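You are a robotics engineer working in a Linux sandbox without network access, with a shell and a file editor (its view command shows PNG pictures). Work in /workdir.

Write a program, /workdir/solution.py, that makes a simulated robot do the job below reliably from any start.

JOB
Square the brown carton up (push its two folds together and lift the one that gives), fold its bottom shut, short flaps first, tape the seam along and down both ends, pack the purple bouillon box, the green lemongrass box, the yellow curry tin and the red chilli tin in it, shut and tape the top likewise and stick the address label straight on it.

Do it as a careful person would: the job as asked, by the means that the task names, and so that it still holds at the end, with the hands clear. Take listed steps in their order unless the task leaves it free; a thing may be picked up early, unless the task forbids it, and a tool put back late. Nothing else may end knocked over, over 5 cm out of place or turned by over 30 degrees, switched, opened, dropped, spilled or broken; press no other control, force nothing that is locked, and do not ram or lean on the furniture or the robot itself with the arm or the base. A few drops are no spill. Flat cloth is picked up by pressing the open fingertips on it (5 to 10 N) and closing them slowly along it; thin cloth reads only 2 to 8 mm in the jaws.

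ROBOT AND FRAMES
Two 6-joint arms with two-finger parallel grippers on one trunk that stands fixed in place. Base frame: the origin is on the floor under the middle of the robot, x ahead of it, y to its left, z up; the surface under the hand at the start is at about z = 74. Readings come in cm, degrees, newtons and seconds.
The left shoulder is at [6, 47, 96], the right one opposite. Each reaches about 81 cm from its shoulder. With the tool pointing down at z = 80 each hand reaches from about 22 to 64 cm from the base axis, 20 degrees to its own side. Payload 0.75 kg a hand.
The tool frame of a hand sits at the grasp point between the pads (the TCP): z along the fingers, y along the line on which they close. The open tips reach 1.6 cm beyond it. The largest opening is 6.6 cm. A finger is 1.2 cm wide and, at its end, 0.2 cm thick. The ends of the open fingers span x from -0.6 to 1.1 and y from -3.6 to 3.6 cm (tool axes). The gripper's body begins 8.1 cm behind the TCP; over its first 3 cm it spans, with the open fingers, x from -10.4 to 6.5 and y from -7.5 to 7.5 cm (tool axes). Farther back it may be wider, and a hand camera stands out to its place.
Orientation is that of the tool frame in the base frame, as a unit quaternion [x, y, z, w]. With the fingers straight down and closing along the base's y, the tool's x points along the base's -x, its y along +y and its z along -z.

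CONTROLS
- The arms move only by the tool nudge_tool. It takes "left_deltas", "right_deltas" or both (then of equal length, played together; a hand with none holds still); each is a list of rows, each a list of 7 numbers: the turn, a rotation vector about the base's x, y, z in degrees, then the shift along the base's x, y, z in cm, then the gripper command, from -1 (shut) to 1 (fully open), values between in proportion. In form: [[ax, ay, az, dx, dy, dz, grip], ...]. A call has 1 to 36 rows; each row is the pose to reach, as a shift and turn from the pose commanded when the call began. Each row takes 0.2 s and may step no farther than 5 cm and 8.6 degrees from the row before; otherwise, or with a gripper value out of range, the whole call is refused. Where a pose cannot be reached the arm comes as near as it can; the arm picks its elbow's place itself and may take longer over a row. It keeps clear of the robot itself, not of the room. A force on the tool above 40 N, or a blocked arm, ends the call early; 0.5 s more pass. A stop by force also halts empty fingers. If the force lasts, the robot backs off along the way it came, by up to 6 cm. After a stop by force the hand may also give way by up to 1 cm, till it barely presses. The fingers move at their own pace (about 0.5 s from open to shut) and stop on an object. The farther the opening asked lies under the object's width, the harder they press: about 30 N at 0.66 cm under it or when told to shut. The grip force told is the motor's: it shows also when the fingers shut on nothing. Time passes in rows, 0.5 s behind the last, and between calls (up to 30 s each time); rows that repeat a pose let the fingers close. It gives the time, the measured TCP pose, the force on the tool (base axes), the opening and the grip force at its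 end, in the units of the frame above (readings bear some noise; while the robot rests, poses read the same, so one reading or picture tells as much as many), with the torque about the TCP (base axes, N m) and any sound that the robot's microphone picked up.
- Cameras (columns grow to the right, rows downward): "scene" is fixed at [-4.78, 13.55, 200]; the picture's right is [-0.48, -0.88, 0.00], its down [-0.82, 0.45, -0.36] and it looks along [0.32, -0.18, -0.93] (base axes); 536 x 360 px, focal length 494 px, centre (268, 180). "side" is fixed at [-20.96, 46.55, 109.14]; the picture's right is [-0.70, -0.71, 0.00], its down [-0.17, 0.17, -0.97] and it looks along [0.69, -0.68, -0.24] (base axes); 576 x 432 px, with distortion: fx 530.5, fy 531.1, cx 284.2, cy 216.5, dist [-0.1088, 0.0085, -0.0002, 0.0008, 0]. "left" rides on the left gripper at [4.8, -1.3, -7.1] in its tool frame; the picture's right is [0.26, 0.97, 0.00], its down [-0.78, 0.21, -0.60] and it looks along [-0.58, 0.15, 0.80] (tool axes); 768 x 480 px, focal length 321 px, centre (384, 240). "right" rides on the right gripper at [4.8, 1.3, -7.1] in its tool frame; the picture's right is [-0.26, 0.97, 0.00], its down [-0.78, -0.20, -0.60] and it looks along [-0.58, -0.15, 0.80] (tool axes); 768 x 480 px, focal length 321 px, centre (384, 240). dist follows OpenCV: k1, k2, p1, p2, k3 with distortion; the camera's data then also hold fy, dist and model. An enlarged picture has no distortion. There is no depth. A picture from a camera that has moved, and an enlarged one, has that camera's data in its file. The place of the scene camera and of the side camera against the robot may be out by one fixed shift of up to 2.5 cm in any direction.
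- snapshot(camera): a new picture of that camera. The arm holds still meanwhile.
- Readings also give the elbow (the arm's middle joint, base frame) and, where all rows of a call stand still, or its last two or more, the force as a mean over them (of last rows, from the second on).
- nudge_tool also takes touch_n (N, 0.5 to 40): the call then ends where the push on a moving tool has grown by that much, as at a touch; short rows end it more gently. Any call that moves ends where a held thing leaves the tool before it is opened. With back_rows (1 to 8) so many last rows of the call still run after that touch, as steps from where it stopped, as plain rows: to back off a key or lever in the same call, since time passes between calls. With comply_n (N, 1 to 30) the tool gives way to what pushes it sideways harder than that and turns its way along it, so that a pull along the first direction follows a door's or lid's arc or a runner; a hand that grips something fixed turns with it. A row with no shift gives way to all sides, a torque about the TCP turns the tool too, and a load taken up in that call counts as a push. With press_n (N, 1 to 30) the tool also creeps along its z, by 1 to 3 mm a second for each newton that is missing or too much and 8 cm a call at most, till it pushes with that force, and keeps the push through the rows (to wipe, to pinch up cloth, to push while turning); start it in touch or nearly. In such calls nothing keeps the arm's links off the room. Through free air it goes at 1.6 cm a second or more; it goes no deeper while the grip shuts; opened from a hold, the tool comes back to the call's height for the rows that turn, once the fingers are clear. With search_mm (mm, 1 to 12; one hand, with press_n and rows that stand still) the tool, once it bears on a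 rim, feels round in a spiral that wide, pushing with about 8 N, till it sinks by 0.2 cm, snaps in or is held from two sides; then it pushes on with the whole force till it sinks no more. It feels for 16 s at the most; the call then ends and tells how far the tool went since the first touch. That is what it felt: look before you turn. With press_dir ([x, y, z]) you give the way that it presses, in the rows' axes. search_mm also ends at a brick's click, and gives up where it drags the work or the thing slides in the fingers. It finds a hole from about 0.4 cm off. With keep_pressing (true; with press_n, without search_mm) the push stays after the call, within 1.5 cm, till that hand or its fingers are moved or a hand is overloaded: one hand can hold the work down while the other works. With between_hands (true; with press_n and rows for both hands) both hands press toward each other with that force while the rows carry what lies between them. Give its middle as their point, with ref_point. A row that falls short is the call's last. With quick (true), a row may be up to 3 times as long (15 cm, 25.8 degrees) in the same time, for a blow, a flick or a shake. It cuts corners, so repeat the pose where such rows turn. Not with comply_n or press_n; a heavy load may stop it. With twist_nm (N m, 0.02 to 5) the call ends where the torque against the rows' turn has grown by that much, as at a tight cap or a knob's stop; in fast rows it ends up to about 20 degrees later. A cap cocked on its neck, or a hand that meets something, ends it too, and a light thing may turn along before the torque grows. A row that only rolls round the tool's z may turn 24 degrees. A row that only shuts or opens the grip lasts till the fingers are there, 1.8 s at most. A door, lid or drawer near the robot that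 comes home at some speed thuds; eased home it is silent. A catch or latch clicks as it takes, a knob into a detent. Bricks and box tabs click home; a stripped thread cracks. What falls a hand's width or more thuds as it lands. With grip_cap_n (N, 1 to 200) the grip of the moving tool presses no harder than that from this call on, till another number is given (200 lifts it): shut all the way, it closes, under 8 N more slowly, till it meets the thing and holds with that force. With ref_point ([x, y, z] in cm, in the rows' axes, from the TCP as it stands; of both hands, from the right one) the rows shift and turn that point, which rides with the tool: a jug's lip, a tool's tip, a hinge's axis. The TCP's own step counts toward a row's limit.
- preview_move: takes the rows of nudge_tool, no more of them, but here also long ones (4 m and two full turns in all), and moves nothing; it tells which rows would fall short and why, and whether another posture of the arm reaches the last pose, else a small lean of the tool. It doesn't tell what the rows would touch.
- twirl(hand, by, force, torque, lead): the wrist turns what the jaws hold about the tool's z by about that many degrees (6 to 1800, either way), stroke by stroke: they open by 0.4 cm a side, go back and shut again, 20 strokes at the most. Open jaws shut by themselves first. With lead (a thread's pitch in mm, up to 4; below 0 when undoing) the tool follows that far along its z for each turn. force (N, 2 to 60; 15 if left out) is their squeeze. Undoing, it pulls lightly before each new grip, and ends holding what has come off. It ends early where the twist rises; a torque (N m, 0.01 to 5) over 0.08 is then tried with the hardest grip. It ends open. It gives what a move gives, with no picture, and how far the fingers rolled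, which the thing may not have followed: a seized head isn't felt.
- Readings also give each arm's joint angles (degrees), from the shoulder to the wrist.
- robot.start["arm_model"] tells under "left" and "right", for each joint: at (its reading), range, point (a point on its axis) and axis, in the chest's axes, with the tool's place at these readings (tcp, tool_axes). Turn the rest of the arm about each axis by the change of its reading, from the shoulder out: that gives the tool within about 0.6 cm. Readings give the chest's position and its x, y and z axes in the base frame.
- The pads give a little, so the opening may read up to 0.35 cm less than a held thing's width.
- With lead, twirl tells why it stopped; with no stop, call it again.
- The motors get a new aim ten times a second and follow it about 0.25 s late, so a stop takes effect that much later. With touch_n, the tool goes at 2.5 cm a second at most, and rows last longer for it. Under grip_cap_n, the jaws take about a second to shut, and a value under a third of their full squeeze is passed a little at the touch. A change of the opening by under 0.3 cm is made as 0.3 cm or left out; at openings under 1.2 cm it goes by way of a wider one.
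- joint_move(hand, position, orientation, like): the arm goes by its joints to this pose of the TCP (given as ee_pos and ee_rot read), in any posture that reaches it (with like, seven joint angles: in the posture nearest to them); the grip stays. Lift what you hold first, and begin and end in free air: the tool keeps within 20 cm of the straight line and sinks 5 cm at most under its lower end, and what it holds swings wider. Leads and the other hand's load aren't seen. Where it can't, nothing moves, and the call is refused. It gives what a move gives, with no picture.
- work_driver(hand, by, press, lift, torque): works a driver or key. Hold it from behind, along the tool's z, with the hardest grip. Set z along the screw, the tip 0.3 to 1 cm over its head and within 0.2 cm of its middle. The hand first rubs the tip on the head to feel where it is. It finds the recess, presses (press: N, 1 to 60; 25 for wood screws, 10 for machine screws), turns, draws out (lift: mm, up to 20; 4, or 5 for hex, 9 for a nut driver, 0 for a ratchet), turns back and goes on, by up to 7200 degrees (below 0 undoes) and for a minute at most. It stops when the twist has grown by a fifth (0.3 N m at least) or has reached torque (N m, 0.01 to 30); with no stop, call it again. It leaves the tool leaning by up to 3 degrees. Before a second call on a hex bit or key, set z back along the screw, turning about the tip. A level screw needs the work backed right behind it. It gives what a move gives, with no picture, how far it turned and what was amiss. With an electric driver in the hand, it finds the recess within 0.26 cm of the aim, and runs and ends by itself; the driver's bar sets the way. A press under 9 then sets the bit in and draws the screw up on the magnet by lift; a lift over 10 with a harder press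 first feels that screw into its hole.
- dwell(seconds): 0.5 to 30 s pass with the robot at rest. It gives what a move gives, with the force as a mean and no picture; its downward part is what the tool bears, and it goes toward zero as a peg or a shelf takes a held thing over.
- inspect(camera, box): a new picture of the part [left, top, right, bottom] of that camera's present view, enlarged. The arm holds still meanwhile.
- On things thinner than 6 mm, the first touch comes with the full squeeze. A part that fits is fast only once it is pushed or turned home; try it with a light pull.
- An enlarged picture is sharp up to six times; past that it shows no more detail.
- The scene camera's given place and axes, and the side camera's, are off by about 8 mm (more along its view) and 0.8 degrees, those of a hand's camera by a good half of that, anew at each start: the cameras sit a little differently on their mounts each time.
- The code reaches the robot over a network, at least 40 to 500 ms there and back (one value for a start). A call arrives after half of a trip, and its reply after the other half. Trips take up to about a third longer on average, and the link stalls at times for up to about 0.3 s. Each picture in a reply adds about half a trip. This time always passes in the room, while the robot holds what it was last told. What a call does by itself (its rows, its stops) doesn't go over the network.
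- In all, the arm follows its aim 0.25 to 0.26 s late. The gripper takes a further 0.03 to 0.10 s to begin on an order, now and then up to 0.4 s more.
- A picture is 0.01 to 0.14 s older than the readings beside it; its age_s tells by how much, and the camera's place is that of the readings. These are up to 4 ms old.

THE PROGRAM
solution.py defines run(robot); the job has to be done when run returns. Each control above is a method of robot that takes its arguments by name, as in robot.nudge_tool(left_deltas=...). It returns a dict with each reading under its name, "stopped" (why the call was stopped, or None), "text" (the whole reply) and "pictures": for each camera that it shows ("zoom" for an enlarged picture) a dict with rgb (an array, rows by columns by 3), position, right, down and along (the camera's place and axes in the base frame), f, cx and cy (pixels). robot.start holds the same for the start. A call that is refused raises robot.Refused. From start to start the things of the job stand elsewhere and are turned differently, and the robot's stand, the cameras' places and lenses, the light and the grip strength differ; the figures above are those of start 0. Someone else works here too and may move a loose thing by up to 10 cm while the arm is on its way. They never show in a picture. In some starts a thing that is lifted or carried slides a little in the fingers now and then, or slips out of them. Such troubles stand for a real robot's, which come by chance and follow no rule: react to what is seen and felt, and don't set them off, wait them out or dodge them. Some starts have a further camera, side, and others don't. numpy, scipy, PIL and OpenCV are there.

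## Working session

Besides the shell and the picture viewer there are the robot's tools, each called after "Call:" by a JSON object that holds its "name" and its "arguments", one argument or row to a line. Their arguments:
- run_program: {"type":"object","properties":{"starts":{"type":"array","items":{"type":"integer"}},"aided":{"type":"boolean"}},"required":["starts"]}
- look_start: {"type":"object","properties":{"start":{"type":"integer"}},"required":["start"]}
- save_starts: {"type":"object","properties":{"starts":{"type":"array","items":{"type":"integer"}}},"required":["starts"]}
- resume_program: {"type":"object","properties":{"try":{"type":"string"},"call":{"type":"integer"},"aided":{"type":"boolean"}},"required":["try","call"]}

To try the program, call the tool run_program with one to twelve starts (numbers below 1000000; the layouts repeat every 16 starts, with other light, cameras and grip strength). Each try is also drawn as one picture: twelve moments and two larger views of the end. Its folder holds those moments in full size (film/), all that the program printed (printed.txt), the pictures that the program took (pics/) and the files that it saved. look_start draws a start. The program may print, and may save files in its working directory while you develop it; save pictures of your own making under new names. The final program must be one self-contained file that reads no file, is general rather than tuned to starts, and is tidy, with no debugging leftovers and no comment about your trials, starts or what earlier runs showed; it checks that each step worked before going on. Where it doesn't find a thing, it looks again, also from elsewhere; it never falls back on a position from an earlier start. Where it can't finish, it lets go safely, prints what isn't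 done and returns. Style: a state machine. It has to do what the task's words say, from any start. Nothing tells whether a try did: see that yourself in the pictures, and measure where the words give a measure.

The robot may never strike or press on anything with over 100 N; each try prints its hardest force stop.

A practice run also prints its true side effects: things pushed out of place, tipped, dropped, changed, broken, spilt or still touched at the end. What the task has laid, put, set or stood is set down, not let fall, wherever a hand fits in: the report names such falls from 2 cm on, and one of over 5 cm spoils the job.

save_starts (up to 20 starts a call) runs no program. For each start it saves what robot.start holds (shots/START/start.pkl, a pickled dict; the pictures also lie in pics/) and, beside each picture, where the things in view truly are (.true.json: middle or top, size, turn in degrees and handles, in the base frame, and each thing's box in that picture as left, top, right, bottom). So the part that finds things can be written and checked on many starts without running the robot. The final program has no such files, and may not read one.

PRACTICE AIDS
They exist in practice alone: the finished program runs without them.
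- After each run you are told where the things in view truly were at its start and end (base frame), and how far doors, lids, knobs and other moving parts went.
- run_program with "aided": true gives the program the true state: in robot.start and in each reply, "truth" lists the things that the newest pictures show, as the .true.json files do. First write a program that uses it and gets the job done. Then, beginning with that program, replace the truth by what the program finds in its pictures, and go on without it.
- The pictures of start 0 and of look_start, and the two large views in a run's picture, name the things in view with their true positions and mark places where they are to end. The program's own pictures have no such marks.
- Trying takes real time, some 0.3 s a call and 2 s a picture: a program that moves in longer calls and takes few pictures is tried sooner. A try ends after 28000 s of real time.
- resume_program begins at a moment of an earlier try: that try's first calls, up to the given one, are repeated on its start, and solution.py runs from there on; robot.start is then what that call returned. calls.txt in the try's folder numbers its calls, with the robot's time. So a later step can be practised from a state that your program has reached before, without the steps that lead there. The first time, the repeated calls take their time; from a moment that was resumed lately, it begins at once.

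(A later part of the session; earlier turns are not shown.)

```bash
cd /workdir && ls && wc -l *.py && cat base.py
```

```text
__pycache__
base.py
dry.py
flip.py
layout.py
mont.py
pics
runs
shots
solution.py
start0
steps.py
tmp
  384 base.py
   53 dry.py
    8 flip.py
   28 layout.py
   16 mont.py
    7 solution.py
  238 steps.py
  734 total
import numpy as np, cv2, time, os, pickle
from scipy.spatial.transform import Rotation as Rot
np.set_printoptions(precision=2, suppress=True, linewidth=160)
X, Y, Z = np.eye(3)
SIDES = ('left', 'right')
import builtins
def print(*a, **k):
    if os.environ.get('DRY'): return builtins.print(*a, **k)
    with open('log.txt', 'a') as f: builtins.print(*a, file=f)
def V(*a): return np.array(a, float)
def unit(v):
    v = np.asarray(v, float); return v / max(np.linalg.norm(v), 1e-9)
def turn(axis, deg):
    x, y, z = unit(axis); K = np.array([[0, -z, y], [z, 0, -x], [-y, x, 0]]); a = np.radians(deg)
    return np.eye(3) + np.sin(a) * K + (1 - np.cos(a)) * K @ K
def rotvec(R): return np.degrees(Rot.from_matrix(R).as_rotvec())
def from_rotvec(v): return Rot.from_rotvec(np.radians(v)).as_matrix()
def pose(R=None, p=(0, 0, 0)):
    T = np.eye(4); T[:3, 3] = p
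    if R is not None: T[:3, :3] = R
    return T
def inv(T): return pose(T[:3, :3].T, -T[:3, :3].T @ T[:3, 3])
def at(T, p): return np.asarray(p, float) @ T[:3, :3].T + T[:3, 3]
def shifted(T, d):
    T = T.copy(); T[:3, 3] += d; return T
def about(point, axis, deg):
    R = turn(axis, deg); return pose(R, np.asarray(point) - R @ point)
def aim(z, y=None, x=None):
    z = unit(z)
    if y is None: y = np.cross(z, x)
    y = unit(y - z * (np.asarray(y) @ z))
    return np.column_stack([np.cross(y, z), y, z])
def heading(deg): return V(np.cos(np.radians(deg)), np.sin(np.radians(deg)), 0)
def blend(A, B, t):
    return pose(from_rotvec(rotvec(B[:3, :3] @ A[:3, :3].T) * t) @ A[:3, :3], A[:3, 3] + (B[:3, 3] - A[:3, 3]) * t)
def gap(A, B): return np.linalg.norm(A[:3, 3] - B[:3, 3]), np.linalg.norm(rotvec(B[:3, :3] @ A[:3, :3].T))

LIM = np.array([[-175, 175], [-104, 70], [2, 178], [-175, 175], [-105, 126], [-175, 175]], float)
L1, L2, L3, OFF = np.hypot(6, 30), 30.0, 20.0, np.degrees(np.arctan2(6, 30))
R0 = np.column_stack([-Z, Y, X])
def sgn(side): return 1.0 if side == 'left' else -1.0
def shoulder(side): return V(6, 47 * sgn(side), 96)
def fk(side, q, links=False):
    s = sgn(side)
    R = turn(Z, -s * q[0]) @ turn(Y, q[1])
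    e = shoulder(side) + R @ V(6, 0, 30)
    R = R @ turn(Y, q[2] - 90)
    w = e + R @ V(30, 0, 0)
    R = R @ turn(X, -s * q[3]) @ turn(Y, q[4]) @ turn(X, -s * q[5])
    T = pose(R @ R0, w + R @ V(20, 0, 0))
    return (T, e, w) if links else T
def ik(side, T):
    """all postures (elbow up)"""
    s = sgn(side)
    w = T[:3, 3] - L3 * T[:3, 2] - shoulder(side)
    d = np.linalg.norm(w)
    if d > L1 + L2 - 0.05: return []
    q0 = -s * np.degrees(np.arctan2(w[1], w[0]))
    a = np.degrees(np.arccos(np.clip((L1 ** 2 + d * d - L2 ** 2) / (2 * L1 * d), -1, 1)))
    b = np.degrees(np.arccos(np.clip((L1 ** 2 + L2 ** 2 - d * d) / (2 * L1 * L2), -1, 1)))
    q1 = np.degrees(np.arctan2(np.hypot(w[0], w[1]), w[2])) - a - OFF
    q2 = 180 - b + OFF
    R = (turn(Z, -s * q0) @ turn(Y, q1 + q2 - 90)).T @ T[:3, :3] @ R0.T
    out = []
    for f in (1, -1):
        q4 = f * np.degrees(np.arccos(np.clip(R[0, 0], -1, 1)))
        q3 = np.degrees(np.arctan2(f * R[1, 0], -f * R[2, 0]))
        q5 = np.degrees(np.arctan2(f * R[0, 1], f * R[0, 2]))
        out.append(V(q0, q1, q2, -s * q3, q4, -s * q5))
    return out
def margin(q): return min((q - LIM[:, 0]).min(), (LIM[:, 1] - q).min())

def arm_angles(side, T):
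    w = T[:3, 3] - L3 * T[:3, 2] - shoulder(side); d = min(np.linalg.norm(w), L1 + L2 - 0.05)
    a = np.degrees(np.arccos(np.clip((L1 ** 2 + d * d - L2 ** 2) / (2 * L1 * d), -1, 1)))
    b = np.degrees(np.arccos(np.clip((L1 ** 2 + L2 ** 2 - d * d) / (2 * L1 * L2), -1, 1)))
    return V(-sgn(side) * np.degrees(np.arctan2(w[1], w[0])), np.degrees(np.arctan2(np.hypot(w[0], w[1]), w[2])) - a - OFF, 180 - b + OFF)

def saved_state(t, pos=None):
    import glob
    for name in sorted(glob.glob('/workdir/runs/*/states.pkl'), reverse=True):
        hit = None
        with open(name, 'rb') as f:
            try:
                while True:
                    st = pickle.load(f)
                    if abs(st['last']['time_s'] - t) < 0.051 and (pos is None or np.abs(np.subtract(st['last']['right_ee_pos'], pos)).max() < 0.1): hit = st
            except EOFError: pass
        if hit: return hit
class Hands:
    def __init__(self, robot):
        self.robot = robot; self.truth = {}; self.seen = {}; self.n = 0
        self.take(robot.start)
        self.cmd = {s: self.tcp(s) for s in SIDES}
        self.aim = {s: self.tcp(s) for s in SIDES}
        self.grip = {s: (-1.0 if self.r[s + '_grip_force'] > 3 else self.r[s + '_grip_width'] / 3.3 - 1) for s in SIDES}
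        self.grip = {s: (1.0 if g > 0.97 else g) for s, g in self.grip.items()}
        self.way = {s: np.zeros(3) for s in SIDES}
        self.slack = {s: np.array([[0, 0.12], [-0.5, 0.65], [-0.2, 0.38]]) for s in SIDES}
        self.doubt = {s: np.array([np.diag([0.05, 0.005]), np.diag([0.2, 0.05]), np.diag([0.2, 0.03])]) for s in SIDES}
        self.things = {}; self.memo = {}
        self.dry = type(robot).__name__ == 'Mock'
        st = getattr(robot, 'state', None) if self.dry else self.r['time_s'] > 0 and saved_state(self.r['time_s'], self.r['right_ee_pos'])
        if st: self.__dict__.update(st)
        elif self.r['time_s'] > 0: print('no saved state')
    def keep(self):
        if not self.dry:
            with open('states.pkl', 'ab') as f: pickle.dump(dict({k: getattr(self, k) for k in 'n cmd aim grip way slack doubt things memo truth seen'.split()}, last={k: v for k, v in self.r.items() if k not in ('pictures', 'truth', 'text')}), f)
    def take(self, r):
        if 'left_ee_pos' in r: self.r = r
        if 'truth' in r: self.truth = {t['name']: t for t in r['truth']}; self.seen.update(self.truth)
        return r
    def tcp(self, s): return pose(Rot.from_quat(self.r[s + '_ee_rot']).as_matrix(), self.r[s + '_ee_pos'])
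    def q(self, s): return np.delete(np.array(self.r[s + '_joint angles'], float), 2)
    def force(self, s): return np.array(self.r[s + '_wrist_force'], float)
    def width(self, s): return self.r[s + '_grip_width']
    def call(self, name, **k):
        self.n += 1; r = self.take(getattr(self.robot, name)(**k)); self.keep()
        return r
    def lead(self, s, path):
        """commands that carry the joints through their dead band onto the wanted poses"""
        out = []; last = arm_angles(s, self.aim[s])
        for T in path:
            q = arm_angles(s, T); step = q - last; last = q
            self.way[s] = np.clip(self.way[s] + step / 0.08, -1, 1)
            extra = self.slack[s][:, 0] + self.slack[s][:, 1] * self.way[s]
            out.append(fk(s, [*(q + extra), 0, 0, 0]) @ inv(fk(s, [*q, 0, 0, 0])) @ T)
        return out
    def learn(self, s, before):
        now = arm_angles(s, self.tcp(s)); miss = arm_angles(s, self.cmd[s]) - now
        for j in range(3):
            if abs(self.way[s][j]) == 1 and (now[j] - before[j]) * self.way[s][j] > 0.3:
                h = V(1, self.way[s][j]); P = self.doubt[s][j] + np.diag([0.02, 0.0005]); e = miss[j] - h @ self.slack[s][j]
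                if abs(e) < 1.2:
                    k = P @ h / (h @ P @ h + 0.04); self.slack[s][j] += k * e; self.doubt[s][j] = P - np.outer(k, h @ P)
    def play(self, paths, grips=None, free=True, again=2, **opt):
        """paths: side -> list of poses (one per row)"""
        n = max(len(p) for p in paths.values())
        for k in range(0, n, 36):
            args = {}; before = {s: arm_angles(s, self.tcp(s)) for s in paths}
            for s, p in paths.items():
                p = (list(p) + [p[-1]] * n)[k:min(n, k + 36)]
                g = (grips or {}).get(s, self.grip[s])
                g = [g] * n if np.isscalar(g) else (list(g) + [g[-1]] * n)
                C = self.cmd[s]; led = self.lead(s, p)
                for i, T in enumerate(led):
                    A = led[i - 1] if i else C
                    led[i] = blend(A, T, min(1, 1 / max(1e-6, *(np.array(gap(A, T)) / (4.9, 8.4)))))
                args[s + '_deltas'] = [[*map(float, rotvec(T[:3, :3] @ C[:3, :3].T)), *map(float, T[:3, 3] - C[:3, 3]), float(g[k + i])] for i, T in enumerate(led)]
                self.cmd[s], self.aim[s], self.grip[s] = led[-1].copy(), p[-1].copy(), g[k + len(p) - 1]
            r = self.call('nudge_tool', **args, **opt)
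            if r['stopped'] or 'short' in r['text']:
                print('  !', self.n, r['stopped'], [l[:150] for l in r['text'].split('\n') if 'short' in l])
                for s in paths: self.cmd[s] = self.tcp(s); self.aim[s] = self.tcp(s); self.way[s] *= 0
                self.keep()
                if 'held thing' in str(r['stopped']) and again:
                    i = k + min(range(len(p)), key=lambda i: sum(sum(np.array(gap((list(paths[s]) + [paths[s][-1]] * n)[k + i], self.tcp(s))) / (1, 4)) for s in paths))
                    rest = lambda v: v if np.isscalar(v) else (list(v) + [v[-1]] * n)[i:n]
                    return self.play({s: rest(paths[s]) for s in paths}, {s: rest(g) for s, g in (grips or {}).items()}, free, again - 1, **opt)
                return r
            if free:
                for s in paths: self.learn(s, before[s])
        self.keep(); return r
    def move(self, left=None, right=None, cm=3.0, deg=6.5, gl=None, gr=None, hold=0, **opt):
        """waypoints per hand (equal count), straight between them"""
        goals = {s: (g if isinstance(g, list) else [g]) for s, g in (('left', left), ('right', right)) if g is not None}
        grips = {s: g for s, g in (('left', gl), ('right', gr)) if g is not None}
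        for s in grips: goals.setdefault(s, [self.aim[s]])
        m = max(len(g) for g in goals.values())
        goals = {s: g + [g[-1]] * (m - len(g)) for s, g in goals.items()}
        paths = {s: [] for s in goals}; last = {s: self.aim[s] for s in goals}
        for i in range(m):
            n = max(1, *[int(np.ceil(max(np.array(gap(last[s], goals[s][i])) / (cm, deg)) - 1e-6)) for s in goals])
            for s in goals:
                paths[s] += [blend(last[s], goals[s][i], (k + 1) / n) for k in range(n)]
                last[s] = goals[s][i]
        for s in goals: paths[s] += [last[s]] * hold
        return self.play(paths, grips, **opt)
    def swing(self, s, T, q=None):
        if q is None:
            c = [q for q in ik(s, T) if margin(q) > 0]
            q = min(c, key=lambda q: np.abs(q - self.q(s)).sum()) if c else None
        k = {} if q is None else dict(like=[float(v) for v in np.insert(q, 2, 0)])
        r = self.call('joint_move', hand=s, position=[float(v) for v in T[:3, 3]], orientation=[float(v) for v in Rot.from_matrix(T[:3, :3]).as_quat()], **k)
        self.cmd[s] = self.tcp(s) if r['stopped'] else T.copy()
        self.aim[s] = self.tcp(s); self.way[s] *= 0; self.doubt[s][:, 0, 0] += (0.02, 0.4, 0.2)
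        if r['stopped']: print('  ! swing', self.n, r['stopped'])
        self.keep(); return r
    def snap(self, cam): return self.call('snapshot', camera=cam)['pictures'][cam]
    def zoom(self, cam, box): return self.call('inspect', camera=cam, box=[int(v) for v in box])['pictures']['zoom']
    def show(self, tag='', which='lr'):
        f = lambda v: ','.join(f'{x:.1f}' for x in v); g = lambda v: ','.join(f'{x:.0f}' for x in v)
        print(f"[{self.n}] {tag}", *[f"{s[0].upper()} p({f(self.tcp(s)[:3, 3])}) e({f(self.tcp(s)[:3, 3] - self.aim[s][:3, 3])}) F({g(self.force(s))}) w{self.width(s):.1f}" for s in SIDES if s[0] in which])
def project(pic, P):
    d = np.asarray(P, float) - pic['position']
    z = d @ np.asarray(pic['along']); x = d @ np.asarray(pic['right']) / z; y = d @ np.asarray(pic['down']) / z
    if 'dist' in pic:
        k1, k2, p1, p2, k3 = pic['dist']; r2 = x * x + y * y; g = 1 + k1 * r2 + k2 * r2 ** 2 + k3 * r2 ** 3
        x, y = x * g + 2 * p1 * x * y + p2 * (r2 + 2 * x * x), y * g + p1 * (r2 + 2 * y * y) + 2 * p2 * x * y
    return np.stack([pic['cx'] + pic['f'] * x, pic['cy'] + pic.get('fy', pic['f']) * y], -1)
def ray(pic, uv):
    uv = np.asarray(uv, float)
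    return np.asarray(pic['along']) + ((uv[..., :1] - pic['cx']) * np.asarray(pic['right']) + (uv[..., 1:] - pic['cy']) * np.asarray(pic['down'])) / pic['f']
def on_level(pic, uv, z):
    d = ray(pic, uv); return pic['position'] + d * ((z - pic['position'][2]) / d[..., 2:])
def zoom_at(H, cam, P, size):
    pic = H.robot.start['pictures'][cam] if cam in H.robot.start.get('pictures', {}) else H.__dict__.setdefault('_' + cam, None) or H.snap(cam)
    H.__dict__['_' + cam] = pic
    h, w = pic['rgb'].shape[:2]
    c = project(pic, P); r = min(w / 2, pic['f'] * size / 2 / np.linalg.norm(np.asarray(P) - pic['position'])); ry = r * h / w
    c = np.clip(c, [r, ry], [w - r, h - ry])
    return H.zoom(cam, [c[0] - r, c[1] - ry, c[0] + r, c[1] + ry])
def look_pose(side, eye, target, up=Z):
    """tool pose whose camera sits at eye and looks at target; tool x leans toward up"""
    s = sgn(side)
    al = unit(V(-0.58, 0.15 * s, 0.80)); c = V(4.8, -1.3 * s, -7.1)
    R = aim(np.asarray(target) - eye, x=up) @ aim(al, x=X).T
    return pose(R, eye - R @ c)

TABLE, TIP = 74.0, 1.6
def box_points(x, y, z, n=3):
    return np.stack(np.meshgrid(np.linspace(*x, n), np.linspace(*y, n), np.linspace(*z, n)), -1).reshape(-1, 3)
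def hand_points(side, w):
    pts = []
    for d in (0, 1.5, 3, 4.5, 6.4, 8.5):
        hx = 0.55 + 0.33 * d if d < 7 else 2.0
        for s in (1, -1):
            for y in (w / 2 + 0.07 * max(0, d - 1.5), w / 2 + min(2.6, 0.2 + 0.37 * d)):
                pts += [(hx, s * y, TIP - d), (-hx, s * y, TIP - d)]
    c = -1.3 * sgn(side)
    return np.vstack([pts, box_points((-3, 2.7), (-7.5, 7.5), (-11, -8.1), 4), box_points((-3.5, 2), (-2.5, 2.5), (-22, -11), 4),
                      box_points((4.3, 6.5), (c - 1.2, c + 1.2), (-9.5, -7), 2), box_points((-11.5, -5), (-2.3, 2.3), (-14, -9))])
def tip_pose(R, p, off=(0, 0, TIP)): return pose(R, np.asarray(p) - R @ np.asarray(off, float))
def best_q(side, T):
    c = ik(side, T)
    return c[0].round(0) if c else None
def carton_truth(H, tag=''):
    t = H.truth; out = []
    if 'brown carton' in t: c = t['brown carton']; out.append(f"C {c['centre']} yaw {c['yaw']} tilt {c['tilt']}")
    for n, e in sorted(t.items()):
        if 'now' in e: (abs(e['now']) > 0.6 and 'back wall' not in n and 'right wall' not in n) and out.append(''.join(w[0] for w in n.split()[2:]) + f":{e['now']:.1f}")
    print('    truth', tag, ' '.join(out))

def tilt(d, t): return unit(unit(d) * np.sin(np.radians(t)) - Z * np.cos(np.radians(t)))
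def feel(H, s, d, most, step=0.35, lag=0.45):
    """step along d until the hand stays behind; returns measured pose at contact, leaves it pressing"""
    d = unit(d); last = H.tcp(s)[:3, 3] @ d; behind = max(-0.2, min(0.2, H.aim[s][:3, 3] @ d - last))
    for k in range(int(most / step) + 1):
        H.move(**{s: shifted(H.aim[s], d * step)}, hold=1, free=False)
        now = H.tcp(s)[:3, 3] @ d
        if now - last < 0.5 * step and (H.aim[s][:3, 3] @ d - now - behind > lag or -H.force(s) @ d > 11): return H.tcp(s)
        last = now
    return None
def follow(side, poses, q=None):
    """joint paths through the poses: list of (worst margin, [q...])"""
    sols = [ik(side, T) for T in poses]
    if not all(sols): return []
    out = []
    for first in (sols[0] if q is None else [min(sols[0], key=lambda a: np.abs((a - q + 180) % 360 - 180).sum())]):
        qs = [first if q is None else q + (first - q + 180) % 360 - 180]
        for c in sols[1:]:
            d = min([(a - qs[-1] + 180) % 360 - 180 for a in c], key=lambda d: np.abs(d).sum())
            qs.append(qs[-1] + d)
        out.append((min(min(margin(a), abs(a[4]) - 4) for a in qs), qs))
    return sorted(out, key=lambda o: -o[0])
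def dense(poses, cm=2.0, deg=6.0):
    out = [poses[0]]
    for B in poses[1:]:
        A = out[-1]; n = max(1, int(np.ceil(max(np.array(gap(A, B)) / (cm, deg)) - 1e-6)))
        out += [blend(A, B, (k + 1) / n) for k in range(n)]
    return out
def check(side, poses, tag=''):
    r = follow(side, dense(poses))
    print('  check', side, tag, [(round(m), qs[0].round(0).tolist(), qs[-1].round(0).tolist()) for m, qs in r[:1]])
    return r[0][1][0] if r else None

def frame(H):
    c = H.truth['brown carton']; u = heading(c['yaw']); return V(*c['centre'][:2], TABLE), u, np.cross(Z, u)
def load_pic(path):
    import json
    p = json.load(open(path.replace('.png', '.json'))); p = {k: (np.array(v, float) if isinstance(v, list) else v) for k, v in p.items()}
    p['rgb'] = cv2.imread(path)[..., ::-1].copy(); return p
def rectify(pic, origin, a, b, ra, rb, k):
    """picture of the plane origin + s*a + t*b; columns follow a, rows follow b"""
    s, t = np.meshgrid(np.arange(ra[0], ra[1], 1 / k), np.arange(rb[0], rb[1], 1 / k))
    uv = project(pic, origin + s[..., None] * a + t[..., None] * b).astype(np.float32)
    return cv2.remap(pic['rgb'], uv[..., 0], uv[..., 1], cv2.INTER_LINEAR)
def gridded(im, ra, rb, k, step=2):
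    im = np.ascontiguousarray(im[..., ::-1])
    for s in range(int(np.ceil(ra[0] / step)) * step, int(ra[1]), step):
        for t in range(int(np.ceil(rb[0] / step)) * step, int(rb[1]), step):
            cv2.circle(im, (int((s - ra[0]) * k), int((t - rb[0]) * k)), 1, (0, 255, 0), -1)
        cv2.putText(im, str(s), (int((s - ra[0]) * k) - 6, 12), 0, 0.4, (255, 0, 0))
    for t in range(int(np.ceil(rb[0] / step)) * step, int(rb[1]), step): cv2.putText(im, str(t), (0, int((t - rb[0]) * k) + 4), 0, 0.4, (255, 0, 0))
    return im
ROLLER = V(14.15, -5.05, 0)
def gun_true(H):
    """gun pose from truth, assuming its g_z stays level or near: from centre, handle point"""
    g = H.truth['red tape gun']; t = np.radians(g['tilt'])
    gx = heading(g['yaw']) * np.cos(t) - Z * np.sin(t); gy = heading(g['yaw'] + 90)
    return pose(np.column_stack([gx, gy, np.cross(gx, gy)]), g['centre'])
def gun_pose(nose, travel, lean):
    """gun hanging nose down, handle leaning toward the travel direction by lean degrees"""
    gx = -Z * np.cos(np.radians(lean)) - travel * np.sin(np.radians(lean)); gz = np.cross(travel, -Z) * 1.0
    gz = np.cross(-Z, -travel); R = np.column_stack([gx, np.cross(gz, gx), gz])
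    return pose(R, nose - R @ ROLLER)

def settle(H, n=2, tol=0.12, axes=None, gain=0.8, **want):
    """correct the aim until the measured place is the wanted one (under load)"""
    for k in range(n):
        e = {s: (T[:3, 3] - H.tcp(s)[:3, 3]) for s, T in want.items()}
        if axes is not None: e = {s: d * axes for s, d in e.items()}
        if max(np.linalg.norm(d) for d in e.values()) < tol: break
        H.move(**{s: shifted(H.aim[s], gain * d) for s, d in e.items()}, hold=1, free=False)
def wall_angle(H):
    t = H.truth
    if 'brown carton left wall' in t: return t['brown carton left wall']['now']
    if 'brown carton back wall' in t: return 180 - t['brown carton back wall']['now']
def sind(a): return np.sin(np.radians(a))
def cosd(a): return np.cos(np.radians(a))
def radial(side, p): return unit((np.asarray(p, float) - shoulder(side)) * (1, 1, 0))
def start_q(side, poses):
    r = follow(side, dense(poses))
    if not r or r[0][0] < 2: print('  check', side, 'fails', r and (round(r[0][0]), r[0][1][0].round(0), r[0][1][-1].round(0)))
    return r[0][1][0] if r else None
def enter(H, side, path, direct=True):
    """bring the hand to path[0] in a posture from which the whole path can be followed"""
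    r = follow(side, dense([H.aim[side]] + path), H.q(side)) if direct else []
    if r and r[0][0] > 5 and np.abs(np.diff(r[0][1], axis=0)).max() < 20: return H.move(**{side: path[0]})
    return H.swing(side, path[0], start_q(side, path))


def other(side): return 'left' if side == 'right' else 'right'
def block(R, centre, size): return inv(pose(R, centre)), np.asarray(size, float) / 2
def distance(blocks, P):
    """signed distance of each point from the nearest block"""
    out = np.full(len(P), 99.0)
    for T, half in blocks:
        d = np.abs(at(T, P)) - half
        out = np.minimum(out, np.linalg.norm(np.maximum(d, 0), axis=1) + np.minimum(d.max(1), 0))
    return out
_hp = {}
def body(side, q, w):
    """points on the arm and their radii"""
    T, e, wr = fk(side, q, True); k = (side, round(w))
    if k not in _hp: _hp[k] = hand_points(side, k[1])
    t = np.linspace(0, 1, 8)[:, None]
    links = np.vstack([wr + t * (e - wr), wr + t[:3] * (T[:3, 3] - wr), e + t[:5] * (shoulder(side) - e)])
    return np.vstack([at(T, _hp[k]), links]), np.r_[np.zeros(len(_hp[k])), np.full(len(links), 3.5)]
FIXED = [block(np.eye(3), (50, 0, TABLE - 20), (200, 300, 40)), block(np.eye(3), (-1, 0, 65), (40, 300, 40)), block(np.eye(3), (86, -5, 85), (40, 300, 40))]
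def room(H, side, q, skip=(), peer=None):
    P, r = body(side, q, H.width(side))
    c = (distance(FIXED + [b for n, bs in H.things.items() if n not in skip for b in bs], P) - r).min()
    Q, rq = peer or body(other(side), H.q(other(side)), H.width(other(side)))
    return min(c, (np.linalg.norm(P[::2, None] - Q[None, ::2], axis=2) - r[::2, None] - rq[None, ::2]).min() - 2)
def route(H, side, a, b, want=3.0):
    """joint waypoints from a to b that keep clear"""
    peer = body(other(side), H.q(other(side)), H.width(other(side)))
    ca, cb = room(H, side, a, peer=peer), room(H, side, b, peer=peer)
    def clear(p, q, cp, cq):
        n = int(np.abs((q - p) * (1, 1, 1, .4, .5, .3)).max() / 3) + 2; low = min(fk(side, p)[2, 3], fk(side, q)[2, 3]) - 4
        for t in sorted(np.linspace(0, 1, n + 1)[1:-1], key=lambda t: abs(t - 0.5)):
            x = p + (q - p) * t; T = fk(side, x); A, B = fk(side, p)[:3, 3], fk(side, q)[:3, 3]
            if T[2, 3] < low or np.linalg.norm(T[:3, 3] - A - (B - A) * t) > 16: return False
            if room(H, side, x, peer=peer) < min(want, cp - 0.3 + 8 * t, cq - 0.3 + 8 * (1 - t)): return False
        return True
    if clear(a, b, ca, cb): return [b]
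    rng = np.random.default_rng(0); trees = [[(a, None)], [(b, None)]]
    for k in range(400):
        x = a + (b - a) * rng.uniform(0, 1) + rng.normal(0, 1, 6) * V(14, 12, 14, 20, 20, 20) * (0.5 + k / 150) + V(-8, -12, 0, 0, 0, 0)
        if margin(x) < 4 or room(H, side, x, peer=peer) < want + 0.5: continue
        links = [next((n for n in sorted(t, key=lambda n: np.abs(n[0] - x).sum())[:3] + t[:1] if clear(n[0], x, c if n[1] is None else 9, 9)), None) for t, c in zip(trees, (ca, cb))]
        if all(l is not None for l in links):
            chain = lambda n: [] if n is None else chain(n[1]) + [n[0]]
            return chain(links[0])[1:] + [x] + chain(links[1])[::-1]
        for t, l in zip(trees, links):
            if l is not None: t.append((x, l))
    raise RuntimeError(f'no route for {side}: room {ca:.1f} -> {cb:.1f}')
def goto(H, side, path):
    """bring the hand to path[0], clear of everything, in a posture from which the path can be followed"""
    ways = follow(side, dense(path)); now = H.q(side)
    assert ways and ways[0][0] > 0, ('check', side, 'cannot follow', ways and (ways[0][0], ways[0][1][0], ways[0][1][-1]))
    q = min((w for w in ways if w[0] > min(10, ways[0][0] - 1)), key=lambda w: np.abs(w[1][0] - now).sum())[1][0]
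    for x in route(H, side, now, q): H.swing(side, fk(side, x), x)
```

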